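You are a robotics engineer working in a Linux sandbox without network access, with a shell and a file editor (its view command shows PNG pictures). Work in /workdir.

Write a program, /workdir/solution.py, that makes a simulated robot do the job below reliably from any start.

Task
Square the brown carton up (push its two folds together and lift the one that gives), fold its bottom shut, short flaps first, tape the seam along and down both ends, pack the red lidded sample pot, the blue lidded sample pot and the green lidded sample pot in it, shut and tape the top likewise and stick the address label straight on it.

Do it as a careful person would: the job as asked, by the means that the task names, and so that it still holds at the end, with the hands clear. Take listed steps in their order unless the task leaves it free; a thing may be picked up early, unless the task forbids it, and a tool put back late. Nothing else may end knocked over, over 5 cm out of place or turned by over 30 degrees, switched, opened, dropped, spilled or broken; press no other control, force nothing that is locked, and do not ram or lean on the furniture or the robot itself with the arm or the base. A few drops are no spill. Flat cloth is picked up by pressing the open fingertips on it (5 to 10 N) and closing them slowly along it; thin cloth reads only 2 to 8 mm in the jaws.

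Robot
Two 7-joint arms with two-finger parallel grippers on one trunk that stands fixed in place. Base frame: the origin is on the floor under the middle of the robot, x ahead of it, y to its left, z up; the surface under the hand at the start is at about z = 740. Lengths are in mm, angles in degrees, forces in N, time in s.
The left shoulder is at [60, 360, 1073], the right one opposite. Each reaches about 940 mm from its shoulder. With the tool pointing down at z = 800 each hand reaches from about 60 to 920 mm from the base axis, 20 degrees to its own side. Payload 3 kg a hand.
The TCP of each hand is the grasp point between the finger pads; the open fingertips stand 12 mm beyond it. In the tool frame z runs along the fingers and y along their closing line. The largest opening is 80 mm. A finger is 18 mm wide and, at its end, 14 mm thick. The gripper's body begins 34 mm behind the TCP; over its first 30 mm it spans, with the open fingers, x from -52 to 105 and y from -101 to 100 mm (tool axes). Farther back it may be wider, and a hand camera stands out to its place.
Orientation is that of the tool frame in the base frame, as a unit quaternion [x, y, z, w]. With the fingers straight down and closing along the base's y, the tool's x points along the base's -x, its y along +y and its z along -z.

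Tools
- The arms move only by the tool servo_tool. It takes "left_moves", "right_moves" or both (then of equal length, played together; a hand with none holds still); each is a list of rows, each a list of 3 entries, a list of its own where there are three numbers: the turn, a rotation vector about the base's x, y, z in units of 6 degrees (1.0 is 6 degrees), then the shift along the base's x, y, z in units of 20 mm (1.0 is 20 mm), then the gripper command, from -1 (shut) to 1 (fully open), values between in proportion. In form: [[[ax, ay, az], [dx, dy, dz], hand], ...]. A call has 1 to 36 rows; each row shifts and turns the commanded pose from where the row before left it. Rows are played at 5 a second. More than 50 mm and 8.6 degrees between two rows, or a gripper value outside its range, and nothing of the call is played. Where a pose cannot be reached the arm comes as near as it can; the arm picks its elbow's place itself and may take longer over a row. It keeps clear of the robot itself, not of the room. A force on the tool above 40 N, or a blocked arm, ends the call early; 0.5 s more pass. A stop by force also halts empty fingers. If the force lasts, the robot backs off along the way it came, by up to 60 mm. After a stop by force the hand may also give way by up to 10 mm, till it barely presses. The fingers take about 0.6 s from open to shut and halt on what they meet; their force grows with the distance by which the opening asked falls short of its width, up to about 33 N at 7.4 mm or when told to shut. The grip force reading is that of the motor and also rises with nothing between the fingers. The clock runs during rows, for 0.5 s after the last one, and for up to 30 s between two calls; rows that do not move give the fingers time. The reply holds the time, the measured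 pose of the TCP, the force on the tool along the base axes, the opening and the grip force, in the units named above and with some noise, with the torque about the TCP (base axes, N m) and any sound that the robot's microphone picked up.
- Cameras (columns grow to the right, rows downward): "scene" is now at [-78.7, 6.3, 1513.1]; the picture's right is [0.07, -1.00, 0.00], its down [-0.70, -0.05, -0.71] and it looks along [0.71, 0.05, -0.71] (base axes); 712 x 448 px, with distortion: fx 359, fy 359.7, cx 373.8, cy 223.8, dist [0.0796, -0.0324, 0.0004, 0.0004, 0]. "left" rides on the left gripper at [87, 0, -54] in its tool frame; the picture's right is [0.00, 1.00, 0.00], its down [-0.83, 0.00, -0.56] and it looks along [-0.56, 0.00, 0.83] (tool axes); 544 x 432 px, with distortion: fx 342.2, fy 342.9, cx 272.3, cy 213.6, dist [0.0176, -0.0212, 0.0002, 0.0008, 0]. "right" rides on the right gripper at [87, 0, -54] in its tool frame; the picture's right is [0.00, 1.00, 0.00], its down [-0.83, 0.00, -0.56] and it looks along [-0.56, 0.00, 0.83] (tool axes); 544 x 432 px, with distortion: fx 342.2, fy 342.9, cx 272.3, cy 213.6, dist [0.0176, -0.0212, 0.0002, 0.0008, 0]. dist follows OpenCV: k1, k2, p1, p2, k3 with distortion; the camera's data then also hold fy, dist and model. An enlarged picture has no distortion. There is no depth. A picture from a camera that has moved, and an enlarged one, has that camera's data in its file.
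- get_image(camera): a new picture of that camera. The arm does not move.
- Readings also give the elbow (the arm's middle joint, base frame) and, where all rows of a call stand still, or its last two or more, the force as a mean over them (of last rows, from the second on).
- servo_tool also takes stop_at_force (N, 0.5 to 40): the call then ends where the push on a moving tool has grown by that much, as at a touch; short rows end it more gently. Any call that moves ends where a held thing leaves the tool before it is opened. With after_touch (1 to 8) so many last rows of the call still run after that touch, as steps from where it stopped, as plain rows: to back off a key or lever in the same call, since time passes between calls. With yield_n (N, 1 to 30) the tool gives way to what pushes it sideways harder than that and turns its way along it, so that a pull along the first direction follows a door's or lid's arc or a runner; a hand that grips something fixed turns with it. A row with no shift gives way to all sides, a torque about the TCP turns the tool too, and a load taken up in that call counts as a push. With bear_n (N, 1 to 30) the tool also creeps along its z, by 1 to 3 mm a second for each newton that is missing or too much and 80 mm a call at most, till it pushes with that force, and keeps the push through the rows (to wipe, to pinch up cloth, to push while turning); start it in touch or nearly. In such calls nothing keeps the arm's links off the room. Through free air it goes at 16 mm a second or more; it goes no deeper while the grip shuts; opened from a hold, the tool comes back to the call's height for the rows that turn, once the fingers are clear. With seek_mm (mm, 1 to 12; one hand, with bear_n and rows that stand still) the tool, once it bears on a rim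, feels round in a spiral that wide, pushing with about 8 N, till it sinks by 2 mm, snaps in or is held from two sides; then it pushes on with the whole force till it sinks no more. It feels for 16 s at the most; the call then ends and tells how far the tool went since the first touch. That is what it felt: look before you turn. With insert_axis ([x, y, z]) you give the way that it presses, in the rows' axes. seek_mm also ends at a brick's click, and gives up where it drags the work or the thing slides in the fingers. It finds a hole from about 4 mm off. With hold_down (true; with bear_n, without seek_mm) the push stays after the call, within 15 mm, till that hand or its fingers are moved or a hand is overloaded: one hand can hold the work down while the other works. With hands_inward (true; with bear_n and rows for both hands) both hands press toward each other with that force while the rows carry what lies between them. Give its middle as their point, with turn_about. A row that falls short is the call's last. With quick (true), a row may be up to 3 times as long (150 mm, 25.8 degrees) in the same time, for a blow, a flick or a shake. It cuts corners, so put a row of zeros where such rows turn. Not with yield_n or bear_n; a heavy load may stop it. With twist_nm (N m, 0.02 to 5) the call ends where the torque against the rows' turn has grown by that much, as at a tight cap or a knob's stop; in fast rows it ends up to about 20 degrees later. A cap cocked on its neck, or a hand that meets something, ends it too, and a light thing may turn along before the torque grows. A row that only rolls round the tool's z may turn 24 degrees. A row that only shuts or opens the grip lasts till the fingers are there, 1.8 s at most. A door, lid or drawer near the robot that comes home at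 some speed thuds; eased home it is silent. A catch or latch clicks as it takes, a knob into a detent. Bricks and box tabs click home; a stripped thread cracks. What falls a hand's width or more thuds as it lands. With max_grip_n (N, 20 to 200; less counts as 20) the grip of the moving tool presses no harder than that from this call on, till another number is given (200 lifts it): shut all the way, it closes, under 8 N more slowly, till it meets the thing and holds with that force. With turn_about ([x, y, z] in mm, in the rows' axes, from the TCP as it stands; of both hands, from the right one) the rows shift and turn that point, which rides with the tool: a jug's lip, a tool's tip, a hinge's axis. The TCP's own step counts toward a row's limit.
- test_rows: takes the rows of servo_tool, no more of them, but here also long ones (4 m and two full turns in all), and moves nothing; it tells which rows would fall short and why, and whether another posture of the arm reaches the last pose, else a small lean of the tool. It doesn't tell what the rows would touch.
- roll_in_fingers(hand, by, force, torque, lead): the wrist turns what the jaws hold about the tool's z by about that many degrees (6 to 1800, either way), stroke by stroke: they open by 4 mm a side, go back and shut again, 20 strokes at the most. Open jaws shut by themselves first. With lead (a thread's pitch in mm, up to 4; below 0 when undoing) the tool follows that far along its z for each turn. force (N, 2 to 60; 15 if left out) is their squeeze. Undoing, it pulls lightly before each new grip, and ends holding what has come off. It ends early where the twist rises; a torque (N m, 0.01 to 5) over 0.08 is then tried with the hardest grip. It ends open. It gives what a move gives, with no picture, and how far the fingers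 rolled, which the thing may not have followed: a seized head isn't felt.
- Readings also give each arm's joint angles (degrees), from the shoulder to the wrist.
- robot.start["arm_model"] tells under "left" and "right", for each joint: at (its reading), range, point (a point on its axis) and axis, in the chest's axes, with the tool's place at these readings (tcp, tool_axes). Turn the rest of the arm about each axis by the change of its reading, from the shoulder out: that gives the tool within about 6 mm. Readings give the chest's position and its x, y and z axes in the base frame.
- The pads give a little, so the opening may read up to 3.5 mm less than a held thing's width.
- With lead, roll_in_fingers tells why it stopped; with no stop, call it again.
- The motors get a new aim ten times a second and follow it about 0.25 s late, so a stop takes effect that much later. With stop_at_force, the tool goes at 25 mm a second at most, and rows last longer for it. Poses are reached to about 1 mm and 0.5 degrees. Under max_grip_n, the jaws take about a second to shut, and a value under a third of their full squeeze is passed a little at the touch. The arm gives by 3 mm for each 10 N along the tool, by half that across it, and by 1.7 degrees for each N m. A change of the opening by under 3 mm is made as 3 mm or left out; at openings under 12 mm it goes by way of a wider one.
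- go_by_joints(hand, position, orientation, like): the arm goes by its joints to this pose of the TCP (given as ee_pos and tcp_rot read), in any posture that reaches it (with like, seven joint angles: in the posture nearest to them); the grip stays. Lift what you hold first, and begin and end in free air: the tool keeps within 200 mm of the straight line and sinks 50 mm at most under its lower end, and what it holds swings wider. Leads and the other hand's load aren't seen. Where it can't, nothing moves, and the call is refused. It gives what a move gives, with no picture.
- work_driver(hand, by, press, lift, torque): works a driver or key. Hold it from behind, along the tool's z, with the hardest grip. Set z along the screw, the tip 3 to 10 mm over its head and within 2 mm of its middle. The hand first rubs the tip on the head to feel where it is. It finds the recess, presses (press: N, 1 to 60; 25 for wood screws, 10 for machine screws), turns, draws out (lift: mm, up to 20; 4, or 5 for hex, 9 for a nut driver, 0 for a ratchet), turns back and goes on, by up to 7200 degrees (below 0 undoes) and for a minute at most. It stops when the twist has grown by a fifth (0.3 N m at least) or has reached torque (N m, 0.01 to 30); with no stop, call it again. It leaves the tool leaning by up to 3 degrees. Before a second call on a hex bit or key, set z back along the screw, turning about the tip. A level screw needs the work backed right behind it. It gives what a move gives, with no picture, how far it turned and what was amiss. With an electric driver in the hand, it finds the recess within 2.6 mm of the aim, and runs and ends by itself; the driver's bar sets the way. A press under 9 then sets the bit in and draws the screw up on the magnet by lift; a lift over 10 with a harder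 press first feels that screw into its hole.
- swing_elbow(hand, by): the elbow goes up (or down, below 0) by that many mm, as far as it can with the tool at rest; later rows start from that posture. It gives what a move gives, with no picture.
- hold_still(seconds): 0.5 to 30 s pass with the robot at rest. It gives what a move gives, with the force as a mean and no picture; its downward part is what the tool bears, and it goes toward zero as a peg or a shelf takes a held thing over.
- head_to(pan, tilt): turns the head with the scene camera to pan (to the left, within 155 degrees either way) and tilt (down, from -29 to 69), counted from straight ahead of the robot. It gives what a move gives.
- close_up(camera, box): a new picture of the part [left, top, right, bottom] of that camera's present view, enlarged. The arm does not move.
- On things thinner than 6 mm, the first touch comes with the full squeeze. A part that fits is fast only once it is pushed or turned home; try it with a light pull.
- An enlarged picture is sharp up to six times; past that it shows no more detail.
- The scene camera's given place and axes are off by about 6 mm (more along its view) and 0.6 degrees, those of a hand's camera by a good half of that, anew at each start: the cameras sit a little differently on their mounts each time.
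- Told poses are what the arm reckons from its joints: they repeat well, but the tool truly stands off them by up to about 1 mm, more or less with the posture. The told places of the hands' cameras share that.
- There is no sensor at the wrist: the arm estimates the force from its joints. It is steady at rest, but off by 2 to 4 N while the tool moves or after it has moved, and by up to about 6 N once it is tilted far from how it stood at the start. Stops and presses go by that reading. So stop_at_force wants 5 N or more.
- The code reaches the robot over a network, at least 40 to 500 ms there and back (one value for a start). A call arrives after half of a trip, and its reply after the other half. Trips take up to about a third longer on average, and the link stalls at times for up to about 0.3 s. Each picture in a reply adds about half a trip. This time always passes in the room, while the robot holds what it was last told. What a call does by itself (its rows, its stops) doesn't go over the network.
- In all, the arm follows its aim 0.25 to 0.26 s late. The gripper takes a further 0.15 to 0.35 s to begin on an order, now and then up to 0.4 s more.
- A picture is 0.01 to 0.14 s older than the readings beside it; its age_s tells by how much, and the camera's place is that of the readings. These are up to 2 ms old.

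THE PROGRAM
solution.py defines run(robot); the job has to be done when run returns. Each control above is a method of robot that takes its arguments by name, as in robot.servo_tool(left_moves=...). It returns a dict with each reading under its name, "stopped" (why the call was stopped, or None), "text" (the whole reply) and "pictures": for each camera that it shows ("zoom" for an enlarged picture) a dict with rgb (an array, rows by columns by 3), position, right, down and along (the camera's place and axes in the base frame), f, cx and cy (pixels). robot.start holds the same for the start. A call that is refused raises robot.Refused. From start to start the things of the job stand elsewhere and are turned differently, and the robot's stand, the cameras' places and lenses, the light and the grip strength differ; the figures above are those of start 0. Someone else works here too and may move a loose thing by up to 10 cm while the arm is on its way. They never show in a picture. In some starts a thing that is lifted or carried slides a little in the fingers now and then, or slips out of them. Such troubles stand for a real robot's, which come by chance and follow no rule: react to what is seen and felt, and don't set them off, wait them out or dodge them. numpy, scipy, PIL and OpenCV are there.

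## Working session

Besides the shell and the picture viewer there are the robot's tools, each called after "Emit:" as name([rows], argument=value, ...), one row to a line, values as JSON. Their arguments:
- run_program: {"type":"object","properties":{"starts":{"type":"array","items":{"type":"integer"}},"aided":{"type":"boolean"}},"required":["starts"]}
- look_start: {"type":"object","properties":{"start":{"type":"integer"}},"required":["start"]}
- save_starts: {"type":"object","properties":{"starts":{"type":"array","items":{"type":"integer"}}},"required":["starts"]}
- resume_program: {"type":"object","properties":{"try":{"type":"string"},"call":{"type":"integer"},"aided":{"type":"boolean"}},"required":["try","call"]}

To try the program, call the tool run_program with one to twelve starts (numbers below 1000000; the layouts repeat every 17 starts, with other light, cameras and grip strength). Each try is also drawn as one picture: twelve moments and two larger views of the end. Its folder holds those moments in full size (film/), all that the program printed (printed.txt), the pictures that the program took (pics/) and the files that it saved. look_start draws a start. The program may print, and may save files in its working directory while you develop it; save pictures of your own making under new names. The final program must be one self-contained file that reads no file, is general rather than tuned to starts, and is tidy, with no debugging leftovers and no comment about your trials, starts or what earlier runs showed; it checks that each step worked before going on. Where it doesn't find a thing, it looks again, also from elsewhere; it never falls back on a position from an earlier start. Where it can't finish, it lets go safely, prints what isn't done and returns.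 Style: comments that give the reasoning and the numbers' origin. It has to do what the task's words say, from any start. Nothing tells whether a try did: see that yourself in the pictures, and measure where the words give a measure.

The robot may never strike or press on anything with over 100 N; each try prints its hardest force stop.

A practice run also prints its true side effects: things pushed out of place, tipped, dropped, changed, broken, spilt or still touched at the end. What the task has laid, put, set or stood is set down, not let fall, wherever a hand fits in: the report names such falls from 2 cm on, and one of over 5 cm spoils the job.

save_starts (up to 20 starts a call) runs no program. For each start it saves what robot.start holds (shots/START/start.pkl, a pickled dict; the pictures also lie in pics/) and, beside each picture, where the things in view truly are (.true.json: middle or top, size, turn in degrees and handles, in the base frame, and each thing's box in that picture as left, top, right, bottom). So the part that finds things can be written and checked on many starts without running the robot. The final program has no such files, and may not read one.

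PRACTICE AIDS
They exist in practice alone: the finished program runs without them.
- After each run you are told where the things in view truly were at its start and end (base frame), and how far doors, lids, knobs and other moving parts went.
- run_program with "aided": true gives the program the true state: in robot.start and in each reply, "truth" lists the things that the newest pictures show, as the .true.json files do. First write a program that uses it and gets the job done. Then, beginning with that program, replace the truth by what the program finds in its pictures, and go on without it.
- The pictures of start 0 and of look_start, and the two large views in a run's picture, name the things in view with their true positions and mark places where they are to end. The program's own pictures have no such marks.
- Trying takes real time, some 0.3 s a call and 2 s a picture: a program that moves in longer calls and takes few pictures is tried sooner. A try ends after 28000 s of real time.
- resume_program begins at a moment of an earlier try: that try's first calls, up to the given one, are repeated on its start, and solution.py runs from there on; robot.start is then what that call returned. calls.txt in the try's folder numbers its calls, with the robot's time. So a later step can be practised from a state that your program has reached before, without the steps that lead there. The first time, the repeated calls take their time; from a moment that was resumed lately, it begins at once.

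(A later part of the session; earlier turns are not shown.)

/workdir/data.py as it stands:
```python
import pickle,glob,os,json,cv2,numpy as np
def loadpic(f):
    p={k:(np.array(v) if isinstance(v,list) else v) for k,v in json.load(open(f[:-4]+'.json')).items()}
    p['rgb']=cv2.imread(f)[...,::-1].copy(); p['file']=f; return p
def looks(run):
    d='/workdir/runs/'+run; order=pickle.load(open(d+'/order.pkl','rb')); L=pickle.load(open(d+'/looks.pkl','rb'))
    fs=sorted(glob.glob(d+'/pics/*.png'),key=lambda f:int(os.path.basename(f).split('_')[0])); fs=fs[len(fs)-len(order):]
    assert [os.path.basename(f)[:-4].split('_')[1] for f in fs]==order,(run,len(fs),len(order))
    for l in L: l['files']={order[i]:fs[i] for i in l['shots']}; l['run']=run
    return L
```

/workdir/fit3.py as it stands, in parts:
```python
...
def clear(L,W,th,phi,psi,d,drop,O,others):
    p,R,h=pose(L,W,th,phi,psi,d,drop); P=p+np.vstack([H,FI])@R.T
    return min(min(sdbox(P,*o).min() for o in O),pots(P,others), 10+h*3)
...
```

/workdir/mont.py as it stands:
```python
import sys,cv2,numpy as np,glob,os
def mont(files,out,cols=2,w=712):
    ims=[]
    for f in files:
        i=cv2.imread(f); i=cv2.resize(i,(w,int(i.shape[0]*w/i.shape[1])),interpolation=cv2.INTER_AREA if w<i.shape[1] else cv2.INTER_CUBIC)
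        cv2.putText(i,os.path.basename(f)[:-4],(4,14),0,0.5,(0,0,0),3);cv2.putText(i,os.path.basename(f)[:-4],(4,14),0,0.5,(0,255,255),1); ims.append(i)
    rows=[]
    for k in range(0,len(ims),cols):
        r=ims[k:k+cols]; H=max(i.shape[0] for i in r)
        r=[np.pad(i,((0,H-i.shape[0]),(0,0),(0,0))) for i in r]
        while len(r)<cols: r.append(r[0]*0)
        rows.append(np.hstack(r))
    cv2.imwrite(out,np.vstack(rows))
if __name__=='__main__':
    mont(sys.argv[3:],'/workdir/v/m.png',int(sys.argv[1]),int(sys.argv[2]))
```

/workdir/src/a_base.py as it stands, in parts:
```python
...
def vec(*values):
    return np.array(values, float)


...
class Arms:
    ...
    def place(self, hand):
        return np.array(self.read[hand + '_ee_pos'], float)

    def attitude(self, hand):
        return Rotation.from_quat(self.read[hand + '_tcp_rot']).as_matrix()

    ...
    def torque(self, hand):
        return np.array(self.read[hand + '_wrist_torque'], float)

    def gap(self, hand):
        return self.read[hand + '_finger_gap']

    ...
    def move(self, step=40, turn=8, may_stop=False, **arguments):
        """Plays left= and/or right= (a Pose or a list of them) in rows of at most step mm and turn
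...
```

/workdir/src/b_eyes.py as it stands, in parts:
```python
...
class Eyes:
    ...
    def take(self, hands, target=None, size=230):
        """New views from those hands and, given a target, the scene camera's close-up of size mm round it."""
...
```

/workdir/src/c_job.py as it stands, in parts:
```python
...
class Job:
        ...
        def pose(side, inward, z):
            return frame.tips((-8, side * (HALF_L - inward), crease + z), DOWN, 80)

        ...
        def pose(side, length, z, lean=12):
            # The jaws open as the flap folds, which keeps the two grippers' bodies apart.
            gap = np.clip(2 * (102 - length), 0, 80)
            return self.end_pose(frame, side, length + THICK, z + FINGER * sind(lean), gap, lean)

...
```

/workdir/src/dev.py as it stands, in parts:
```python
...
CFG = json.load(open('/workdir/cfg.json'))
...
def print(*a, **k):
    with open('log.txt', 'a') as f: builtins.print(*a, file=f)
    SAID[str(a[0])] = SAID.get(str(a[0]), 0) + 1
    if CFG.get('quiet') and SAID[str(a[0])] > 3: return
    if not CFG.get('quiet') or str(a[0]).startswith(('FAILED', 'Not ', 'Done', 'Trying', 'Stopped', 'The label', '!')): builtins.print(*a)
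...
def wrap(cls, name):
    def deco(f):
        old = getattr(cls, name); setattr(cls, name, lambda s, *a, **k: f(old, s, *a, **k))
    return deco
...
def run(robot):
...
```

```bash
cd /workdir && cat src/dev.py && cat tails.py
```

```text
# ======================= development harness =======================
import pickle, os, json, traceback, copy, dataclasses
np.set_printoptions(precision=1, suppress=True, linewidth=200)
CFG = json.load(open('/workdir/cfg.json'))
import builtins, warnings
warnings.simplefilter('ignore'); SAID = {}
def print(*a, **k):
    with open('log.txt', 'a') as f: builtins.print(*a, file=f)
    SAID[str(a[0])] = SAID.get(str(a[0]), 0) + 1
    if CFG.get('quiet') and SAID[str(a[0])] > 3: return
    if not CFG.get('quiet') or str(a[0]).startswith(('FAILED', 'Not ', 'Done', 'Trying', 'Stopped', 'The label', '!')): builtins.print(*a)
ORDER = []
class Proxy:
    def __init__(s, robot, n):
        s.r, s.n, s.start, s.T, s.shots, s.Refused = robot, n, robot.start, {}, [], robot.Refused; s.last = robot.start
    def __getattr__(s, name):
        if name.startswith('__'): raise AttributeError(name)
        f = getattr(s.r, name)
        def call(**k):
            n = int(CFG.get('trace', 0)); keys = [a for a in k if a.endswith('_moves')]
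            if not n or name != 'servo_tool': return call1(**k)
            line = [x.lineno for x in traceback.extract_stack() if x.name not in ('move', 'both', 'call', 'nudge', 'roll', '_', '<lambda>')][-1]
            if not CFG.get('l0', 0) <= line <= CFG.get('l1', 1e9): return call1(**k)
            for i in range(0, len(k[keys[0]]), n):
                r = call1(**{a: (v[i:i + n] if a in keys else v) for a, v in k.items()})
                ang = ''
                if CFG.get('pics'):
                    s.T = {}; s.close_up(camera='scene', box=[280, 130, 520, 280])
                    ang = ' '.join('%s=%.0f' % (''.join(w[0] for w in a.split()), x['now']) for a, x in sorted(s.T.items()) if 'now' in x and (abs(x['now']) > 2.5) and a != 'back wall') + ' ' + str([s.T.get('brown carton', {}).get(a) for a in ('centre', 'yaw', 'tilt')])
                print('    @%d.%d' % (line, i + n), *['%s%s F%s' % (h[0], np.round(r[h + '_ee_pos']).astype(int), np.round(r[h + '_force']).astype(int)) for h in SIDE], r['right_finger_gap'], ang)
                if r['stopped'] or 'short by' in r['text']: break
            return r
        def call1(**k):
            r = f(**k); s.n += 1
            where = [(x.name, x.lineno) for x in traceback.extract_stack() if x.name not in ('move', 'both', 'call', 'call1', 'nudge', 'roll', '_', '<lambda>')][-1]
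            if r.get('stopped') and not k.get('stop_at_force') == 6: print('! STOP', s.n, where, r['stopped'][:70], *[r[h + x] for h in SIDE for x in ('_ee_pos', '_force', '_wrist_torque', '_joint angles', '_elbow')])
            if 'short by' in r['text']: print('! SHORT', s.n, where, [l[-120:] for l in r['text'].split('\n') if 'short by' in l], r['left_joint angles'], r['right_joint angles'])
            if name == 'go_by_joints': print('   joints', k['hand'], s.last[k['hand'] + '_joint angles'], '->', r[k['hand'] + '_joint angles'], 'off', np.array(r[k['hand'] + '_ee_pos']) - k['position'], '%.1fs' % (r['time'] - s.last['time']), r['text'][:150].replace('\n', '|') if CFG.get('joints') else '')
            for l in r['text'].split('\n'):
                if l.startswith('heard:') and set(l[6:].replace(',', ' ').split()) - {'rip'}: print('!   heard' if 'thud' in l or 'crack' in l else '   heard', s.n, where, l[6:])
            if 'left_force' in r:
                s.last = r
                for h in SIDE:
                    j = r[h + '_joint angles']
                    if max(abs(j[0]), abs(j[2]), abs(j[4])) > 155 or abs(j[1]) > 93 or j[5] < -25 or not -200 < j[6] < 114: print('   near limit', where, h, j)
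            if r.get('truth'):
                t = r['truth']; t = t['things'] if isinstance(t, dict) else t
                s.T.update({x['name'].replace('brown carton ', ''): x for x in t})
            for cam in r.get('pictures') or {}: s.shots.append(len(ORDER)); ORDER.append(cam); pickle.dump(ORDER, open('order.pkl', 'wb'))
            if 'left_force' in r:
                for h in SIDE: s.fmax[h] = max(s.fmax[h], np.linalg.norm(r[h + '_force']))
                if CFG.get('forces') and name == 'servo_tool' and CFG.get('l0', 0) <= where[1] <= CFG.get('l1', 1e9) and max(np.linalg.norm(r[h + '_force']) for h in SIDE) > CFG['forces']: print('    F', where, r['left_force'], r['right_force'], r['right_finger_gap'], np.round(r['right_ee_pos']), [l for l in r['text'].split('\n') if l.startswith('heard')], r['right_wrist_torque'], *([r['right_joint angles'], r['left_joint angles'], r['left_ee_pos'], r['left_wrist_torque']] if CFG.get('joints') else ()))
                if CFG.get('shots') and name == 'servo_tool' and CFG.get('l0', 0) <= where[1] <= CFG.get('l1', 1e9):
                    c = JOB[0].eyes.scene.project(JOB[0].top_frame().point(CFG.get('sx', -110), 0, -10)); w = CFG['shots']
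                    s.T = {}; s.close_up(camera='scene', box=[int(c[0] - w), int(c[1] - w * .75), int(c[0] + w), int(c[1] + w * .75)])
                    g = s.T.get('red tape gun')
                    if g: print('      gun', JOB[0].top_frame().local(vec(*g['centre'])), JOB[0].top_frame().local(vec(*g['handles'][0])), {k: v for k, v in g.items() if k not in ('centre', 'handles', 'name', 'box', 'size')})
            return r
        return call
def true_carton(T, guess):
    c = T['brown carton']
    if guess.rests_on == 'side':
        w = T.get('left wall') or T.get('right wall')
        yaw = c['yaw']
        if 'left wall' in T and 'right wall' in T:
            d = vec(*T['right wall']['centre']) - T['left wall']['centre']; yaw = np.degrees(np.arctan2(d[1], d[0]))
        return Carton(c['centre'][0], c['centre'][1], yaw, 'side', w['now'] if w else 180 - T['back wall']['now'])
    def pairs(a, b):
        out = [(vec(*T[a + ' %s flap' % e]['pivot']), vec(*T[b + ' %s flap' % e]['pivot'])) for e in ('top', 'bottom') if a + ' %s flap' % e in T and b + ' %s flap' % e in T]
        wa = 'brown carton' if a == 'front' else a + ' wall'
        if wa in T and b + ' wall' in T: out.append((vec(*T[wa]['centre']), vec(*T[b + ' wall']['centre'])))
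        return np.array(out).reshape(-1, 2, 3)
    L, W = pairs('left', 'right'), pairs('front', 'back')
    if guess.rests_on == 'end':
        m = (vec(*c['centre']) + T['back wall']['centre']) / 2 if 'back wall' in T else (vec(*T['left wall']['centre']) + T['right wall']['centre']) / 2
        ax = [T[k]['axis'] for k in T if k.startswith(('left ', 'right ')) and 'flap' in k][0]
        return Carton(m[0], m[1], nearest(np.degrees(np.arctan2(ax[1], ax[0])) - 90, 0, 180), 'end', **ALL_SHUT)
    m = np.concatenate([L, W]).mean((0, 1))
    ang = lambda d: np.degrees(np.arctan2(d[1], d[0]))
    yaw = nearest(ang((L[:, 1] - L[:, 0]).mean(0)), guess.yaw, 180) if len(L) else guess.yaw
    shear = nearest(ang((W[:, 1] - W[:, 0]).mean(0)) - yaw, 90, 180) if len(W) else guess.shear
    fl = [getattr(guess, n) for n in FLAPS]; R = rot(Z, yaw)
    for k, t in T.items():
        if 'flap' in k and t['pivot'][2] > 830:
            d = R.T @ (vec(*t['pivot']) - m)
            fl[(0 if d[0] > 0 else 1) if abs(d[0]) > abs(d[1]) else (2 if d[1] > 0 else 3)] = t['now']
    return Carton(m[0], m[1], yaw, guess.rests_on, shear, *fl)
def true_of(t, T):
    try:
        if isinstance(t, Carton): return true_carton(T, t)
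        if isinstance(t, Gun): g = T['red tape gun']; return Gun(*g['handles'][0][:2], g['yaw'])
        if isinstance(t, Pot): return replace(t, x=T[t.colour + ' lidded sample pot']['centre'][0], y=T[t.colour + ' lidded sample pot']['centre'][1])
        if isinstance(t, (Label, Feeder)): l = T['address label']; return replace(t, x=l['centre'][0], y=l['centre'][1], yaw=nearest(l['yaw'] + 90, t.yaw, 180))
    except Exception: return None
def show(t):
    if t is None: return 'None'
    names = ('x', 'y', 'yaw') + ((('shear',) + (FLAPS if t.rests_on in CREASE_Z else ())) if isinstance(t, Carton) else ())
    s = '%s %s' % (getattr(t, 'rests_on', getattr(t, 'name', 'held')), np.array([getattr(t, n) for n in names]))
    u = true_of(t, JOB[0].arms.robot.T)
    if u:
        e = np.array([getattr(t, n) - getattr(u, n) for n in names]); s += ' err %s' % e
        if abs(e[:4]).max() > 4 or abs(e).max() > 12: s += ' <<<'
    return ' '.join(s.split())
GUN = [0]; LOOKS = []; STAGE = ['']; JOB = [None]
def wrap(cls, name):
    def deco(f):
        old = getattr(cls, name); setattr(cls, name, lambda s, *a, **k: f(old, s, *a, **k))
    return deco
def caller(): return [x.name for x in traceback.extract_stack() if x.name not in ('<lambda>', '_', 'caller', 'take')][-3:]
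@wrap(Eyes, 'take')
def _(old, s, *a, **k):
    r = s.arms.robot; r.shots = []; who = caller()
    if not (who[-1] in ('look', 'survey') and LOOKS and LOOKS[-1]['n'] >= r.n - 1 and LOOKS[-1]['who'] == who): r.T = {}
    v = old(s, *a, **k)
    LOOKS.append(dict(kind=k.pop('kind', who[-1]), who=who, n=r.n, stage=STAGE[0], read={k: v for k, v in s.arms.read.items() if k not in ('pictures', 'truth', 'arm_model')}, shots=r.shots, T=copy.deepcopy(r.T), mounts=s.mounts.copy(), known=s.known.copy(), carton=JOB[0].carton and JOB[0].carton.__dict__, expected=JOB[0].expected and JOB[0].expected.__dict__))
    pickle.dump(LOOKS, open('looks.pkl', 'wb')); return v
@wrap(Eyes, 'refine')
def _(old, s, *a, **k):
    o = old(s, *a, **k); s.shares = o[1]; s.seen = o[0]; return o
@wrap(Eyes, 'find')
def _(old, s, guesses, views, reach=36, turn=12, fixed=()):
    o = old(s, guesses, views, reach, turn, fixed); t = s.seen[0]
    if not o or not isinstance(t, Carton): print('   find' if o else '! not found', caller()[-1], show(t), 'q %.2f best %.2f' % (s.shares[0], max(fitness(t.solids(), [v], 3, fixed)[0, 0] for v in views)))
    return o
@wrap(Eyes, 'still_there')
def _(old, s, *a, **k):
    o = old(s, *a, **k); print('   still' if o else '! gone', show(s.seen[0]), 'q %.2f d %.1f' % (s.shares[0], s.seen[0].apart(a[0]))); return o
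@wrap(Eyes, 'in_hand')
def _(old, s, *a, **k):
    o = old(s, *a, **k)
    if o and isinstance(o.thing, Gun): o = replace(o, x=o.x + CFG.get('gunx', 0))
    print('   in hand' if o else '! not in hand', show(s.seen[0]), 'q %.2f' % s.shares[0]); return o
@wrap(Job, 'look')
def _(old, s, *a, **k):
    o = old(s, *a, **k); t = show(o); print('!  look' if '<<<' in t else '   look', caller()[-1], t, 'q %.2f' % s.eyes.shares[0]); return o
def snap(job, kind):
    a = job.arms; job.eyes.take(['right']); LOOKS[-1]['kind'] = kind
    T = a.robot.T; R, p = a.attitude('right'), a.place('right')
    if kind.startswith('gun') and 'red tape gun' in T:
        g = T['red tape gun']; h, c = R.T @ (vec(*g['handles'][0]) - p), R.T @ (vec(*g['centre']) - p); d = h - c; yaw = -np.degrees(np.arctan2(d[2], d[0])); t = h - rot(Y, yaw) @ vec(58, 0, -2); v = vec(t[0], t[2], yaw)
        ch = abs(v - GUN[0]).max() if kind != 'gun lifted' else abs(v).max() - 1; GUN[0] = v
        print('!   slid' if ch > 2.2 or abs(h[1]) > 3 else '   ', kind, v, 'y %.0f' % h[1], a.gap('right'), 'FL', a.force('left'), T.get('brown carton', {}).get('centre'))
    if kind.startswith('pot'):
        for n, t in T.items():
            if 'pot' in n and t['centre'][2] > 880: v = R.T @ (vec(*t['centre']) - p); print('!   slid' if abs(v - (-6.5, 0, 22)).max() > 4 else '   ', kind, v, t.get('tilt'), a.gap('right'))
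Job.snap = snap
@wrap(Arms, 'move')
def _(old, s, *a, **k):
    o = old(s, *a, **k)
    lines = [x.lineno for x in traceback.extract_stack()]
    for key in [k for k in CFG if k.startswith('fail')]:
        if CFG[key] in lines: CFG[key] = -1; raise Failed('injected ' + key)
    return o
def pack_(x):
    if dataclasses.is_dataclass(x): return ('thing', type(x).__name__, x.__dict__)
    return {k: pack_(v) for k, v in x.items()} if isinstance(x, dict) else x
def unpack_(x):
    if isinstance(x, tuple) and x and isinstance(x[0], str) and x[0] == 'thing': return globals()[x[1]](**x[2])
    return {k: unpack_(v) for k, v in x.items()} if isinstance(x, dict) else x
def run(robot):
    st = pickle.load(open(CFG['state'], 'rb')) if CFG.get('state') else None
    p = Proxy(robot, st['n'] if st else 0); p.fmax = {h: 0 for h in SIDE}
    if st and 'left_ee_pos' not in p.start: p.start = st['read']
    job = JOB[0] = Job(p)
    if st:
        job.arms.aim = {h: Pose(*v) for h, v in st['aim'].items()}
        job.__dict__.update(unpack_(st['job'])); job.eyes.mounts[:], job.eyes.known = st['eyes']
    for i, (name, step) in enumerate(job.plan()):
        if st and i < st['i']: continue
        if i >= CFG.get('stop', 99): return
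        if i:
            d = pack_({k: v for k, v in job.__dict__.items() if k not in ('arms', 'eyes', 'release')})
            pickle.dump(dict(i=i, n=p.n, job=d, aim={h: tuple(v) for h, v in job.arms.aim.items()}, read={k: v for k, v in job.arms.read.items() if k not in ('pictures', 'truth')},
                             eyes=(job.eyes.mounts, job.eyes.known)), open('state%02d.pkl' % i, 'wb'))
        STAGE[0] = name; p.fmax = {h: 0 for h in SIDE}
        print('%d %s [call %d t%.0f]' % (i, name, p.n, job.arms.read.get('time', 0)))
        try: job.attempt(step, int(CFG.get('tries', 3)))
        except Exception as e:
            print('FAILED', i, traceback.format_exc(limit=-3)[-900:] if not isinstance(e, Failed) else (e, [f.lineno for f in traceback.extract_tb(e.__traceback__)][1:]))
            p.get_image(camera='scene'); p.close_up(camera='scene', box=[280, 110, 520, 290]); return
        print('   fmax %.0f %.0f' % tuple(p.fmax.values()), job.arms.sounds or ''); job.arms.sounds.clear()
    print('Done.')
from data import *
from mont import mont
import sys
fs=[]
for r in sys.argv[1:]:
  L=looks(r)
  S=[l for l in L if l['who'][-2:]==['seal','look'] and 'zoom' in l['files']]+[l for l in L if l['who'][-2:]==['turn_over','look'] and 'zoom' in l['files']][1:2]
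  for l in sorted(S,key=lambda l:l['n']):
    im=cv2.imread(l['files']['zoom']); h,w=im.shape[:2]
    im=np.uint8(255*(im[int(h*.12):,int(w*.3):int(w*.7)]/255.)**0.55)
    f='v/%s_%d.png'%(r.replace('_start','s'),l['n']); cv2.imwrite(f,im); fs.append(f)
mont(fs,'v/m.png',min(len(fs),12),min(200,1800//min(len(fs),12)))
```

```bash
cd /workdir && for s in 3 14; do echo == $s; grep -n "heard\|^[0-9]" runs/083_start$s/log.txt | sed 's/  */ /g' | cut -c1-170 | awk 'NR<=90'; done
```

```text
== 3
1:0 find the things [call 0 t0]
7:1 square the carton [call 16 t17]
14:2 stand the carton bottom up [call 58 t121]
17:3 fold the short bottom flaps [call 68 t144]
20:4 turn the seam toward the robot [call 77 t162]
23:5 shut and tape the bottom [call 88 t187]
33: heard 136 ('lay_strip', 1420) snap
37:6 turn the carton over [call 148 t319]
41:7 open the top flaps [call 168 t369]
44:8 pack the pots [call 182 t403]
62:9 fold the short top flaps [call 240 t494]
68:10 shut and tape the top [call 253 t525]
78: heard 308 ('lay_strip', 1419) rip, snap, rip
79: heard 309 ('lay_strip', 1420) snap
81: heard 318 ('lay_strip', 1419) rip, snap, rip
82: heard 319 ('lay_strip', 1420) snap
95: heard 380 ('lay_strip', 1420) snap
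101:11 stick the label on [call 394 t855]
115:12 push the carton back from the edge [call 424 t916]
== 14
1:0 find the things [call 0 t0]
7:1 square the carton [call 16 t21]
14:2 stand the carton bottom up [call 58 t134]
17:3 fold the short bottom flaps [call 68 t158]
20:4 turn the seam toward the robot [call 77 t178]
23:5 shut and tape the bottom [call 88 t206]
33: heard 136 ('lay_strip', 1420) snap
37:6 turn the carton over [call 148 t350]
41:7 open the top flaps [call 168 t403]
44:8 pack the pots [call 182 t440]
59:9 fold the short top flaps [call 232 t532]
64:10 shut and tape the top [call 245 t566]
74: heard 301 ('lay_strip', 1420) snap
79:11 stick the label on [call 314 t740]
90:12 push the carton back from the edge [call 344 t809]
```

```bash
cd /workdir && sed -n 68,116p runs/083_start3/log.txt | sed 's/  */ /g' | cut -c1-200; sed -n 1415,1422p solution.py; for s in 6 15 16; do grep -c snap runs/083_start$s/log.txt; done; ./lg 083_start16 1 22
```

```text
10 shut and tape the top [call 253 t525]
 look shut_in_turn bottom [602.3 -28.1 -1.4 92.8 90. 90. 90. -63.3] err [-1. -0.2 -0.2 0.4 0. 0. -0.3 -0.4] q 0.50
 look hold_seam bottom [602.8 -25.8 -1.2 93. 90. 90. 41. 90. ] err [-1.2 1.2 -0.6 0.9 0. 0. 0.2 -0.3] q 0.52
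 look hold_seam bottom [602.1 -28.2 -0.3 92.8 90. 90. 90. 90. ] err [-1.7 -0.7 0. 0.3 0. 0. -0.3 -0.3] q 0.59
 find approach tape gun [ 600.1 -394.3 -0.6] err [-0.9 -1.3 -0.6] q 0.83 best 0.67
 still tape gun [ 602.4 -394.5 -0.3] err [ 1.4 -1.5 -0.3] q 0.74 d 2.3
 gun lifted [0.3 0.4 0.1] y 1 21.8 FL [ 0. 0.7 17.2] [606.0, -99.0, 797.0]
 gun aside [ 1.6 1. -0.1] y 0 21.8 FL [-0.1 0.6 17.5] [606.0, -99.0, 797.0]
 in hand held [4.3 1.2 1. ] q 0.52
 gun mid [1.7 1.3 0.8] y -0 21.8 FL [ 0.6 0.1 16.7] [606.0, -99.0, 797.0]
 heard 308 ('lay_strip', 1419) rip, snap, rip
 heard 309 ('lay_strip', 1420) snap
 gun mid [-0.5 1. 0.1] y 0 21.8 FL [-0.2 2.9 12.4] [607.0, -100.0, 797.0]
 heard 318 ('lay_strip', 1419) rip, snap, rip
 heard 319 ('lay_strip', 1420) snap
 gun end [-1.8 1.4 0.8] y -0 21.8 FL [-0.2 2.7 12.4] [607.0, -100.0, 797.0]
 joints left [-101.4, 33.0, 108.4, 124.8, -33.2, 70.2, 22.9] -> [11.1, -8.5, -12.9, 126.6, -1.9, 61.9, -0.9] off [0.2 0.1 0.3] 4.4s 
Trying again: the tape does not run from wall to wall in one piece.
 look attempt bottom [603.6 -25.8 -0.6 93.1 90. 90. 90. 90. ] err [-0.4 0. -0.3 0.4 0. 0. -0.3 -0.2] q 0.39
 look hold_seam bottom [604.2 -24.6 -0.7 93.7 90. 90. 90. 90. ] err [-0.3 1.3 -0.6 1.6 0.1 0.1 -0.3 -0.2] q 0.44
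 look hold_seam bottom [602.8 -26.3 -0.1 92.9 90. 90. 90. 90. ] err [-1.7 -0.3 0.1 0.8 0.1 0.1 -0.2 -0.2] q 0.44
 find approach tape gun [ 606.5 -397.6 -1. ] err [-0.5 -1.6 -0. ] q 0.81 best 0.59
 still tape gun [ 608.7 -397.8 -0.8] err [ 1.7 -1.8 0.2] q 0.74 d 2.2
 gun lifted [-0.6 0.3 0.2] y 0 21.8 FL [-1.7 3.6 14.9] [607.0, -98.0, 797.0]
 gun aside [0.6 1.1 0.1] y -1 21.8 FL [-2.2 3.6 15.5] [607.0, -98.0, 797.0]
 in hand held [ 0.5 -0.6 1. ] q 0.53
 gun mid [-0.4 1.1 0.9] y 0 21.8 FL [-2.2 3.3 15.4] [607.0, -98.0, 797.0]
 heard 380 ('lay_strip', 1420) snap
 gun end [-0.7 0.7 0.5] y 1 21.8 FL [ 0. 2.2 12.6] [608.0, -98.0, 797.0]
 joints left [-105.4, 27.5, 110.5, 125.5, -27.9, 67.4, 18.8] -> [11.0, -8.4, -12.8, 126.6, -2.1, 61.7, -0.5] off [0.7 0. 0. ] 4.6s 
 joints right [-38.7, -11.0, 40.3, 126.8, 8.1, 61.9, -3.0] -> [0.5, -8.4, 2.8, 126.9, 0.4, 61.4, 3.3] off [ 0.1 -0.2 0.4] 1.9s 
 look seal bottom [604.6 -26.3 -0.4 93. 90. 90. 90. 90. ] err [-0.4 0.2 -0.2 0.3 0. 0. -0.3 -0.2] q 0.38
 fmax 18 10 ['snap']
11 stick the label on [call 394 t855]
 find approach label feeder [633.5 303.5 2.5] err [ 0.5 1.5 -0.5] q 0.73 best 1.12
 find approach label feeder [633.3 303.9 2.6] err [ 0.3 1.9 -0.4] q 0.66 best 0.98
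 near limit ('approach', 871) left [5.7, 11.1, 3.1, 148.0, -163.9, 37.5, 82.8]
 still label feeder [631.1 305.6 2.8] err [-1.9 3.6 -0.2] q 0.54 d 2.8
 near limit ('stick_label', 1497) left [-12.9, 19.1, 19.2, 140.1, -163.6, 38.0, 75.9]
 near limit ('stick_label', 1498) left [-13.0, 19.1, 19.2, 140.1, -163.7, 38.2, 76.0]
 near limit ('stick_label', 1499) left [-13.2, 15.7, 19.5, 139.7, -162.5, 34.3, 75.4]
 near limit ('stick_label', 1500) left [-13.9, 2.9, 19.3, 137.7, -157.9, 19.9, 72.7]
 in hand held [-3.3 0.9 0.4] q 0.61
 look stick_label bottom [601.8 -26.3 -0.6 93.1 90. 90. 90. 90. ] err [-1. -0.1 -0.3 0.4 0.1 0.1 -0.2 -0.2] q 0.39
 find stick_label label [601.3 6.3 -1.3] err [-0.7 1.3 -0.3] q 0.69 best 1.05
The label lies 1 degrees off the line of the carton.
 fmax 4 8 
12 push the carton back from the edge [call 424 t916]
 look push_back bottom [649.4 -24.9 -6.8 92.7 90. 90. 90. 90. ] err [-0.6 -0.1 -0.3 0.2 0.1 0.1 -0.2 -0.2] q 0.41
        halfway()
        heard[1] |= roll((-50, 9, 0), (-90, 9, 0), (-100, 10, 0))
        # The roller lays no tape if the gun stands more than about 38 degrees off square to the wall.
        heard[1] |= roll((-112, 13, 0), (-122, 6, 20), (-124, -10, 62), (-112, -10, 64))
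        heard.append(roll((-108 + harder, -20, 64), (-107 + harder, tail - 1, 64)))
        roll((-130, tail, 50), (-150, -10, 20), (-140, 50, 0), (-110, 70, 0), step=10)
        return all(sounds == {'rip'} for sounds in heard)

4
4
4
1 square the carton [call 16 t19]
 still side [692.6 74.2 -87.1 2. ] err [-0.4 1.2 -0.1 0. ] q 0.38 d 0.9
 look slide_flat side [577.6 57.4 -90.3 2. ] err [-1.4 0.4 -0. 0. ] q 0.41
 joints left [32.5, -10.1, -33.1, 126.7, -6.2, 62.0, 2.8] -> [-0.3, -8.3, -2.0, 126.8, -0.3, 61.7, -2.2] off [-0.1 -0.2 -0.2] 1.9s 
 joints right [32.2, -9.7, -27.6, 126.9, -5.2, 61.9, 7.4] -> [2.2, -8.3, 1.2, 126.7, 0.2, 61.6, 3.2] off [ 0.4 -0.5 0.3] 1.8s 
Trying again: the carton stayed flat.
 look attempt side [577.4 59.1 -90.4 2. ] err [-0.6 1.1 -0.1 0. ] q 0.41
 near limit ('slide_flat', 976) left [24.5, 33.1, 0.4, 120.9, -0.8, 26.0, 115.3]
 still side [578.5 57.1 -90.2 2. ] err [-0.5 -0.9 0.1 0. ] q 0.41 d 2.3
 look slide_flat side [576.6 58.1 -90. 2. ] err [-1.4 0.1 -0. 0. ] q 0.41
 near limit ('sweep', 1017) right [34.9, 15.3, -8.5, 128.1, 3.5, 36.9, 114.1]
 look push_folds side [577.2 8.8 -90.4 36.4] err [-0.8 -1.2 -0.4 -0.1] q 0.40
 joints left [-100.7, 18.2, 136.3, 133.8, -11.1, 47.7, -12.6] -> [17.2, -13.6, 15.2, 133.7, 11.5, 48.0, -29.6] off [-0.3 0.2 -0.2] 8.3s 
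 look overfold side [578.9 -41.9 -90.4 81.5] err [-1.1 0.1 -0.4 0.2] q 0.45
 fmax 32 34 
2 stand the carton bottom up [call 82 t180]
 look stand_up flaps [605.3 -19.6 91. 88.9 -0.7 -0.6 -1.5 0.9] err [ 0. 0.4 0.1 -0.3 -0.8 -0.5 -1.6 0.7] q 0.34
 fmax 8 10 
3 fold the short bottom flaps [call 92 t204]
 look fold_bottom_ends flaps [604. -18.8 91.7 88.7 90. 90. -1.1 0.3] err [-0.1 0.2 -0.1 -0.3 -1.3 -1.2 -1.2 0.1] q 0.34
 fmax 12 12 
4 turn the seam toward the robot [call 101 t223]
```

```bash
cd /workdir && python3 tails.py 083_start14 083_start3 083_start16 && python3 -c "
import cv2; print(cv2.imread('v/m.png').shape)"
```

```text
(277, 1800, 3)
```

```bash
cd /workdir && python3 - <<'P'
import glob,cv2,numpy as np
from mont import mont
fs=sorted(glob.glob('v/083s3_*.png'),key=lambda f:int(f.split('_')[1][:-4]))+sorted(glob.glob('v/083s14_*.png'),key=lambda f:int(f.split('_')[1][:-4]))
print(fs); mont(fs,'v/m.png',len(fs),280)
P
for s in 6 15 16; do grep "heard" runs/083_start$s/log.txt; done
```

```text
['v/083s3_148.png', 'v/083s3_168.png', 'v/083s3_394.png', 'v/083s14_148.png', 'v/083s14_168.png', 'v/083s14_314.png']
   heard 137 ('lay_strip', 1420)  snap
   heard 310 ('lay_strip', 1420)  snap
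   heard 137 ('lay_strip', 1420)  snap
   heard 302 ('lay_strip', 1420)  snap
   heard 160 ('lay_strip', 1420)  snap
   heard 325 ('lay_strip', 1420)  snap
```

View /workdir/v/m.png

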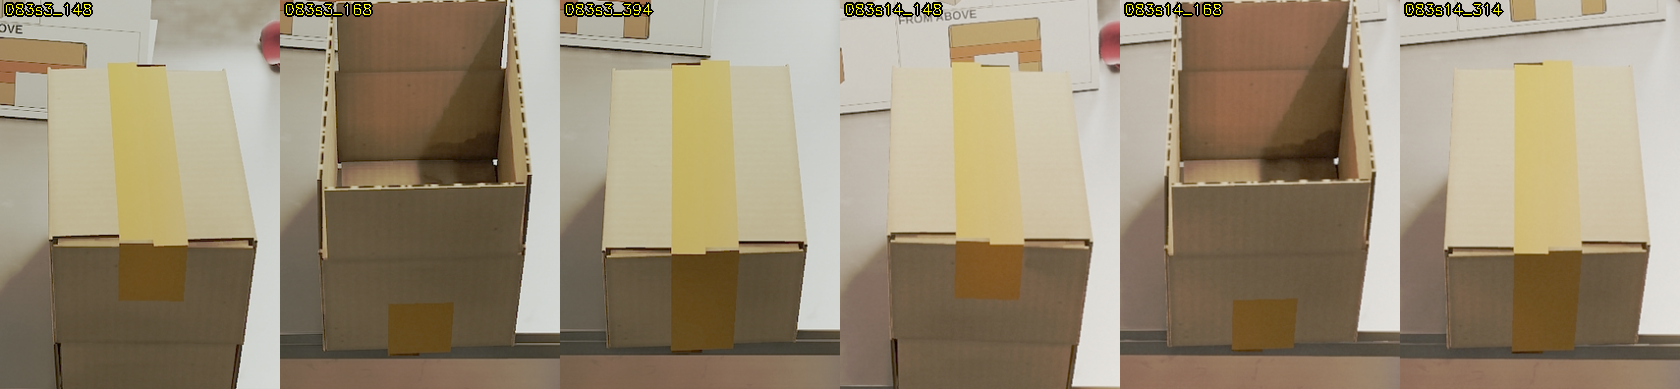

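```bash
cd /workdir && ./mk forces=0.1 l0=1416 l1=1420 tries=1 stop=11 from 83:3 10
```

```text
resume 083_start3 call 253
```

Emit:
resume_program(try="083_start3", call=253, aided=true)

```text
start 3: the program ran to its end; ended at 679 s after 70 calls; force stops 0; side effects: none; picture: runs/084_start3/film.png
truly, at the start (base frame, mm): brown carton middle [703.0, 80.0, 742.0], turned -97.0 degrees; red lidded sample pot middle [573.0, -248.0, 769.0], turned -90.0 degrees; brown carton inside top [654.0, 86.0, 813.0], turned -97.0 degrees; blue lidded sample pot middle [653.0, -249.0, 769.0], turned -90.0 degrees; green lidded sample pot middle [733.0, -249.0, 769.0], turned -90.0 degrees; address label middle [633.0, 302.0, 823.0], turned -87.0 degrees; label feeder middle [666.0, 304.0, 785.0], turned -87.0 degrees; label board middle [650.0, 303.0, 744.0], turned -87.0 degrees; brown carton left bottom flap middle [620.0, 121.0, 748.0], turned to 0.0 degrees (shut 90.0, open 0.0); brown carton front bottom flap middle [612.0, 92.0, 742.0], turned to 0.0 degrees (shut 90.0, open 0.0); brown carton right bottom flap middle [594.0, -78.0, 744.0], turned to -0.0 degrees (shut 90.0, open 0.0); brown carton left wall middle [707.0, 110.0, 748.0], turned to 2.0 degrees (shut 90.0, open 0.0); brown carton back bottom flap middle [594.0, -47.0, 751.0], turned to 0.0 degrees (shut 90.0, open 0.0); red tape gun middle [691.0, -373.0, 777.0], turned 0.0 degrees; brown carton right wall middle [681.0, -89.0, 744.0], turned to 2.0 degrees (shut 90.0, open 0.0); sample board middle [698.0, -334.0, 744.0], turned -90.0 degrees
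truly, at the end (base frame, mm): brown carton middle [606.0, -100.0, 797.0], turned 180.0 degrees; address label middle [633.0, 302.0, 823.0], turned -87.0 degrees; brown carton back top flap middle [601.0, 8.0, 853.0], turned to 90.3 degrees (shut 90.0, open 0.0); brown carton front top flap middle [607.0, -64.0, 853.0], turned to 90.2 degrees (shut 90.0, open 0.0); brown carton right top flap middle [537.0, -26.0, 849.0], turned to 89.9 degrees (shut 90.0, open 0.0); brown carton back wall middle [601.0, 44.0, 797.0], turned to 92.8 degrees (shut 90.0, open 0.0); brown carton left top flap middle [670.0, -30.0, 849.0], turned to 89.9 degrees (shut 90.0, open 0.0); brown carton right wall middle [502.0, -27.0, 797.0], turned to 87.2 degrees (shut 90.0, open 0.0); brown carton right bottom flap middle [537.0, -26.0, 745.0], turned to 89.7 degrees (shut 90.0, open 0.0); brown carton back bottom flap middle [601.0, 8.0, 742.0], turned to 90.0 degrees (shut 90.0, open 0.0); brown carton left wall middle [705.0, -29.0, 797.0], turned to 87.2 degrees (shut 90.0, open 0.0); label feeder middle [666.0, 304.0, 785.0], turned -87.0 degrees; label board middle [650.0, 303.0, 744.0], turned -87.0 degrees
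truly, parts that move: brown carton left bottom flap turns from 90 (shut) to 0 (open) degrees: 0 at the start, 0 to 172 on the way, 89.7 at the end; brown carton front bottom flap turns from 90 (shut) to 0 (open) degrees: 0 at the start, -0.1 to 90.3 on the way, 90 at the end; brown carton right bottom flap turns from 90 (shut) to 0 (open) degrees: -0 at the start, -0 to 172 on the way, 89.7 at the end; brown carton left wall turns from 90 (shut) to 0 (open) degrees: 2 at the start, 2 to 135 on the way, 87.2 at the end; brown carton back bottom flap turns from 90 (shut) to 0 (open) degrees: 0 at the start, 0 to 90.4 on the way, 90 at the end; brown carton right wall turns from 90 (shut) to 0 (open) degrees: 2 at the start, 2 to 135 on the way, 87.2 at the end; brown carton back wall turns from 90 (shut) to 0 (open) degrees: 178 at the start, 45 to 178 on the way, 92.8 at the end; brown carton right top flap turns from 90 (shut) to 0 (open) degrees: -0 at the start, -108.7 to 134.1 on the way, 89.9 at the end
10 shut and tape the top [call 253 t526]
   look shut_in_turn bottom [601.8 -28.1 -1.4 92.8 90. 90. 90. -63.4] err [-0.7 -0.1 -0.3 0.5 0. 0. -0.3 -0.5] q 0.50
   look hold_seam bottom [602.1 -26.2 -1.4 93.1 90. 90. 41. 90. ] err [-0.9 1.3 -0.5 0.7 0. 0. 0.2 -0.3] q 0.53
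   look hold_seam bottom [601.3 -28.7 -0.3 92.6 90. 90. 90. 90. ] err [-1.5 -0.2 -0. 0.4 0. 0. -0.3 -0.3] q 0.59
   find approach tape gun [ 600.6 -394.3 -0.5] err [-0.4 -1.3 -0.5] q 0.83 best 0.67
   still tape gun [ 602.4 -394.7 -0.3] err [ 1.4 -1.7 -0.3] q 0.74 d 1.9
    gun lifted [0.1 0.2 0.1] y 0 21.8 FL [-1.  -0.6 15.8] [606.0, -100.0, 797.0]
    gun aside [1.9 1.8 1. ] y 0 21.8 FL [-1.5 -1.1 16.1] [606.0, -100.0, 797.0]
   in hand held [3.4 0.5 1. ] q 0.52
    gun mid [1.  1.3 0.4] y -0 21.8 FL [-0.7 -1.4 15.4] [605.0, -100.0, 797.0]
    F ('lay_strip', 1416) [-1.5, 0.1, 11.9] [-3.0, -0.2, 4.5] 22.1 [ 536.  -28. 1042.] ['heard: rip, rip, rip, rip'] [0.29, 0.56, -0.42]
    F ('lay_strip', 1418) [-2.1, 0.7, 12.7] [-1.5, 0.2, -4.4] 21.8 [380. -28. 985.] [] [0.17, 0.23, -0.27]
    F ('lay_strip', 1418) [-0.9, 0.3, 11.6] [-7.3, 0.6, -4.6] 22.1 [345. -27. 952.] ['heard: rip'] [0.2, 0.77, -0.24]
    F ('lay_strip', 1419) [-0.2, 0.5, 11.8] [-8.0, -0.6, -4.7] 22.4 [350. -27. 914.] ['heard: rip'] [0.26, 0.85, -0.32]
   heard 310 ('lay_strip', 1420)  snap
    F ('lay_strip', 1420) [-0.7, 0.4, 11.9] [-2.6, -0.4, -4.9] 21.8 [ 524.  -28. 1100.] ['heard: snap'] [0.25, 0.05, -0.44]
    gun end [ 0.5  1.3 -0. ] y -0 21.8 FL [-0.7  0.4 11.9] [606.0, -100.0, 797.0]
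   joints left [-101.5, 33.0, 108.4, 125.0, -33.1, 69.9, 22.4] -> [9.9, -8.4, -11.7, 126.7, -2.0, 61.6, -0.5] off [ 0.2  0.2 -0.2] 4.4s 
   look seal bottom [602.8 -28.1 -0.7 93. 90. 90. 90. 90. ] err [-0.7 0.1 -0.3 0.6 0.1 0.1 -0.3 -0.2] q 0.38
   fmax 17 9 ['snap']
```

```bash
cd /workdir && python3 - <<'P'
s=open('src/dev.py').read()
if 'exp.py' not in s:
    s=s.replace("def run(robot):\n    st =","if CFG.get('exp'): exec(open('/workdir/exp.py').read())\ndef run(robot):\n    st =")
    open('src/dev.py','w').write(s)
P
cat > exp.py <<'P'
@wrap(Job, 'lay_strip')
def _(old, s, pose, harder, halfway=lambda: None):
    arms = s.arms
    def roll(*points, step=5):
        arms.sounds.clear()
        arms.move(right=[pose(*p) for p in points], step=step, turn=4)
        return ''.join(x[0] for x in arms.sounds)
    old(s, pose, 0, halfway)
    for lean, off in ((64, 0), (64, -2), (64, -4), (64, -6), (64, 3), (64, 6), (70, 0), (70, -4), (70, 4), (76, 0), (76, -4), (76, 4)):
        out = []
        roll((-40, 40, 0), step=20)
        roll((-40, 9, 0), (-90, 9, 0), (-100, 10, 0))
        out.append(roll((-112, 13, 0), (-122, 6, 20), (-124, -10, lean - 2)))
        t0 = arms.torque('right')[1]
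        out.append(roll((-112 + off, -10, lean)))
        t1 = arms.torque('right')[1]
        out.append(roll((-108 + off, -20, lean)))
        t2 = arms.torque('right')[1]
        out.append(roll((-107 + off, -48, lean)))
        t3 = arms.torque('right')[1]; g = arms.gap('right'); j = arms.read['right_joint angles']
        out.append(roll((-130, -47, 50), (-150, -10, 20), (-140, 50, 0), (-110, 70, 0), step=10))
        s.eyes.take(['right']); T = arms.robot.T; gg = T['red tape gun']; R, p = arms.attitude('right'), arms.place('right')
        h = R.T @ (vec(*gg['handles'][0]) - p)
        print('!', lean, off, out, np.round([t1 - t0, t2 - t0, t3 - t0], 2).tolist(), g, h, T.get('brown carton', {}).get('centre'), np.round(j).astype(int).tolist() if off == 0 else '')
    raise SystemExit
P
./mk quiet exp=1 tries=1 stop=11 from 83:3 10
```

```text
resume 083_start3 call 253
```

Emit:
resume_program(try="083_start3", call=253, aided=true)

```text
start 3: the program ran to its end; ended at 986 s after 165 calls; force stops 0; side effects: wc gun is still touched; wc carton back top is still touched; picture: runs/085_start3/film.png
truly, at the start (base frame, mm): brown carton middle [703.0, 80.0, 742.0], turned -97.0 degrees; red lidded sample pot middle [573.0, -248.0, 769.0], turned -90.0 degrees; brown carton inside top [654.0, 86.0, 813.0], turned -97.0 degrees; blue lidded sample pot middle [653.0, -249.0, 769.0], turned -90.0 degrees; green lidded sample pot middle [733.0, -249.0, 769.0], turned -90.0 degrees; address label middle [633.0, 302.0, 823.0], turned -87.0 degrees; label feeder middle [666.0, 304.0, 785.0], turned -87.0 degrees; label board middle [650.0, 303.0, 744.0], turned -87.0 degrees; brown carton left bottom flap middle [620.0, 121.0,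 748.0], turned to 0.0 degrees (shut 90.0, open 0.0); brown carton front bottom flap middle [612.0, 92.0, 742.0], turned to 0.0 degrees (shut 90.0, open 0.0); brown carton right bottom flap middle [594.0, -78.0, 744.0], turned to -0.0 degrees (shut 90.0, open 0.0); brown carton left wall middle [707.0, 110.0, 748.0], turned to 2.0 degrees (shut 90.0, open 0.0); brown carton back bottom flap middle [594.0, -47.0, 751.0], turned to 0.0 degrees (shut 90.0, open 0.0); red tape gun middle [691.0, -373.0, 777.0], turned 0.0 degrees; brown carton right wall middle [681.0, -89.0, 744.0], turned to 2.0 degrees (shut 90.0, open 0.0); sample board middle [698.0, -334.0, 744.0], turned -90.0 degrees
truly, at the end (base frame, mm): brown carton middle [621.0, -96.0, 797.0], turned -176.0 degrees; address label middle [633.0, 302.0, 823.0], turned -87.0 degrees; brown carton back top flap middle [608.0, 11.0, 853.0], turned to 90.3 degrees (shut 90.0, open 0.0); red tape gun middle [545.0, -64.0, 1052.0], turned -122.0 degrees; brown carton back wall middle [605.0, 47.0, 797.0], turned to 92.8 degrees (shut 90.0, open 0.0); brown carton right top flap middle [547.0, -27.0, 849.0], turned to 90.0 degrees (shut 90.0, open 0.0); brown carton front top flap middle [619.0, -60.0, 853.0], turned to 89.8 degrees (shut 90.0, open 0.0); brown carton left top flap middle [679.0, -22.0, 849.0], turned to 90.0 degrees (shut 90.0, open 0.0); brown carton right wall middle [512.0, -31.0, 797.0], turned to 87.2 degrees (shut 90.0, open 0.0); brown carton left wall middle [715.0, -18.0, 797.0], turned to 87.2 degrees (shut 90.0, open 0.0); label feeder middle [666.0, 304.0, 785.0], turned -87.0 degrees; label board middle [650.0, 303.0, 744.0], turned -87.0 degrees; carton leaflet middle [970.0,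 157.0, 873.0], turned -96.0 degrees; sample board middle [698.0, -334.0, 745.0], turned -90.0 degrees
truly, parts that move: brown carton left bottom flap turns from 90 (shut) to 0 (open) degrees: 0 at the start, 0 to 89.8 on the way, 89.7 at the end; brown carton front bottom flap turns from 90 (shut) to 0 (open) degrees: 0 at the start, 0 to 90.1 on the way, 90 at the end; brown carton right bottom flap turns from 90 (shut) to 0 (open) degrees: -0 at the start, -0 to 89.8 on the way, 89.7 at the end; brown carton left wall turns from 90 (shut) to 0 (open) degrees: 2 at the start, 2 to 87.3 on the way, 87.2 at the end; brown carton back bottom flap turns from 90 (shut) to 0 (open) degrees: 0 at the start, 0 to 90 on the way, 90 at the end; brown carton right wall turns from 90 (shut) to 0 (open) degrees: 2 at the start, 2 to 87.3 on the way, 87.2 at the end; brown carton back top flap turns from 90 (shut) to 0 (open) degrees: -62.6 at the start, -62.6 to 90.4 on the way, 90.3 at the end; brown carton front top flap turns from 90 (shut) to 0 (open) degrees: -62.9 at the start, -62.9 to 90.3 on the way, 89.8 at the end
! 64 0 ['', 'r', '', 'rsr', 's'] [0.48, 0.63, 0.67] 22.4 [57.6  0.2 -1.3] [606.0, -100.0, 797.0] [-8, 15, 31, 156, 112, 78, -56]
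! 64 -2 ['', 'r', '', 'rsr', 's'] [0.16, 0.48, 0.49] 22.4 [56.6 -0.1 -2.1] [607.0, -100.0, 797.0] 
! 64 -4 ['', '', 'r', 'rsr', 's'] [0.17, 0.46, 0.59] 22.1 [56.6 -0.2 -2.1] [607.0, -100.0, 797.0]
```

```bash
cd /workdir && grep "^! \|heard 3[01]" runs/085_start3/log.txt | cut -c1-170
```

```text
   heard 309 ('lay_strip', 1419)  rip, snap, rip
   heard 310 ('lay_strip', 1420)  snap
   heard 317 ('tape', 1382)  rip, snap, rip
   heard 318 ('tape', 1382)  snap
! 64 0 ['', 'r', '', 'rsr', 's'] [0.48, 0.63, 0.67] 22.4 [57.6  0.2 -1.3] [606.0, -100.0, 797.0] [-8, 15, 31, 156, 112, 78, -56]
! 64 -2 ['', 'r', '', 'rsr', 's'] [0.16, 0.48, 0.49] 22.4 [56.6 -0.1 -2.1] [607.0, -100.0, 797.0] 
! 64 -4 ['', '', 'r', 'rsr', 's'] [0.17, 0.46, 0.59] 22.1 [56.6 -0.2 -2.1] [607.0, -100.0, 797.0] 
! 64 -6 ['', '', '', 'rsr', 's'] [0.08, 0.35, 0.49] 21.8 [56.5 -0.  -1.5] [607.0, -100.0, 797.0] 
! 64 3 ['', '', '', '', ''] [0.69, 0.81, 0.73] 23.4 [55.6 -0.2 -1.2] [607.0, -100.0, 797.0] 
! 64 6 ['', '', '', '', ''] [0.65, 0.61, 0.67] 23.8 [53.7  0.6 -1.1] [607.0, -100.0, 797.0] 
! 70 0 ['', '', '', '', ''] [0.58, 0.54, 0.62] 23.4 [53.6  0.3 -1. ] [608.0, -99.0, 797.0] [-17, 21, 36, 157, 108, 76, -66]
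! 70 -4 ['', '', '', '', ''] [0.63, 0.71, 0.61] 22.8 [53.5  0.1 -1.2] [609.0, -99.0, 797.0] 
! 70 4 ['', '', '', '', ''] [0.73, 0.83, 0.75] 24.1 [54.1  0.3 -1.4] [610.0, -99.0, 797.0] 
! 76 0 ['s', '', '', '', ''] [0.64, 0.67, 0.6] 23.1 [53.9  0.5 -1. ] [615.0, -98.0, 797.0] [-21, 26, 38, 156, 104, 74, -76]
! 76 -4 ['', '', '', '', ''] [0.1, 0.4, 0.51] 22.1 [53.7  0.1 -1. ] [616.0, -97.0, 797.0] 
! 76 4 ['', '', '', '', ''] [0.53, 0.69, 0.64] 22.4 [53.6  0.  -0.9] [621.0, -96.0, 797.0] 
```

```bash
cd /workdir && grep -n "class Gun" -A24 src/b_eyes.py; grep -n "class Held" -A32 src/b_eyes.py; python3 - <<'P'
from data import *
import cv2
L=looks('085_start3')
for l in L: print(l['kind'],l['n'],list(l['files']),end='; ')
P
```

```text
78:class Gun(Thing):
79-    """The tape gun lying on its side, heading from its handle to its head: handle, roll and hub."""
80-    foot: float = BOARD_TOP
81-
82-    name = 'tape gun'
83-    least = 0.57        # from near by, part of it is outside the picture
84-
85-    def solids(self):
86-        frame = self.frame(self.foot + HANDLE_HEIGHT)
87-        return [block(frame, (5.5, 0, 0), (129, 21, 31), 'red'),
88-                block(frame, (130, 27, 1), (108, 108, 50), round=True),
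89-                block(frame, (130, 27, 26), (75.6, 75.6, 0.2), 'red', round=True)]
90-
91-
92-@dataclass
93-class Pot(Thing):
94-    colour: str = ''
95-    foot: float = BOARD_TOP
96-
97-    freedoms = ('x', 'y')
98-    least = 0.82        # more than its edges alone can reach, so the colour has to be right too
99-
100-    @property
101-    def name(self):
102-        return self.colour + ' pot'
167:class Held(Thing):
168-    """A thing that was taken at the pose grip and is now carried at the pose hand. Between flat pads it
169-    can only slide along the tool's x and z (here x and y) and turn about their closing line (yaw)."""
170-    thing: Thing = None
171-    grip: Pose = None
172-    hand: Pose = None
173-
174-    def solids(self):
175-        R = self.hand.R @ rot(Y, self.yaw) @ self.grip.R.T
176-        origin = self.hand.p + self.hand.R @ vec(self.x, 0, self.y)
177-        return [solid._replace(centre=origin + R @ (solid.centre - self.grip.p), axes=R @ solid.axes)
178-                for solid in self.thing.solids()]
179-
180-    def correct(self, pose):
181-        """The pose that brings the thing where the given one would have, had it not slid."""
182-        R = pose.R @ rot(Y, -self.yaw)
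183-        return Pose(pose.p - R @ vec(self.x, 0, self.y), R, pose.gap)
184-
185-
186-def arm_solids(arms, hand):
187-    """The arm, as far as it blocks a view: fingers, gripper, camera, wrist, forearm and upper arm."""
188-    p, R, elbow = arms.place(hand), arms.attitude(hand), vec(*arms.read[hand + '_elbow'])
189-    boxes = [((0, side * (arms.gap(hand) / 2 + 12), -11), (13, 14, 25)) for side in (-1, 1)]
190-    boxes += [((0, 0, -68), (34, 106, 36)), ((26, 0, -64), (82, 24, 22))]
191-    wrist = p - 210 * R[:, 2]
192-    return ([Solid(p + R @ vec(*centre), R * vec(*half)) for centre, half in boxes]
193-            + [rod(p - 100 * R[:, 2], p - 290 * R[:, 2], 58), rod(wrist, elbow, 100),
194-               rod(elbow, vec(60, 360 * SIDE[hand], 1073), 90)])
195-
196-
197-def hidden(points, eye, solids):
198-    """Which of the points a solid hides from the eye. Solids are shrunk by 0.3 mm to spare their own edges."""
199-    found = np.zeros(len(points), bool)
look 262 ['right', 'scene', 'zoom']; look 264 ['right']; look 271 ['left', 'zoom']; look 273 ['left']; look 281 ['right', 'zoom']; look 283 ['right']; approach 286 ['right']; approach 288 ['right']; gun lifted 292 ['right']; gun aside 294 ['right']; tape 295 ['zoom']; gun mid 302 ['right']; tape 319 ['right']; tape 328 ['right']; tape 337 ['right']; tape 346 ['right']; tape 355 ['right']; tape 364 ['right']; tape 373 ['right']; tape 382 ['right']; tape 391 ['right']; tape 400 ['right']; tape 409 ['right']; tape 418 ['right']; 
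```

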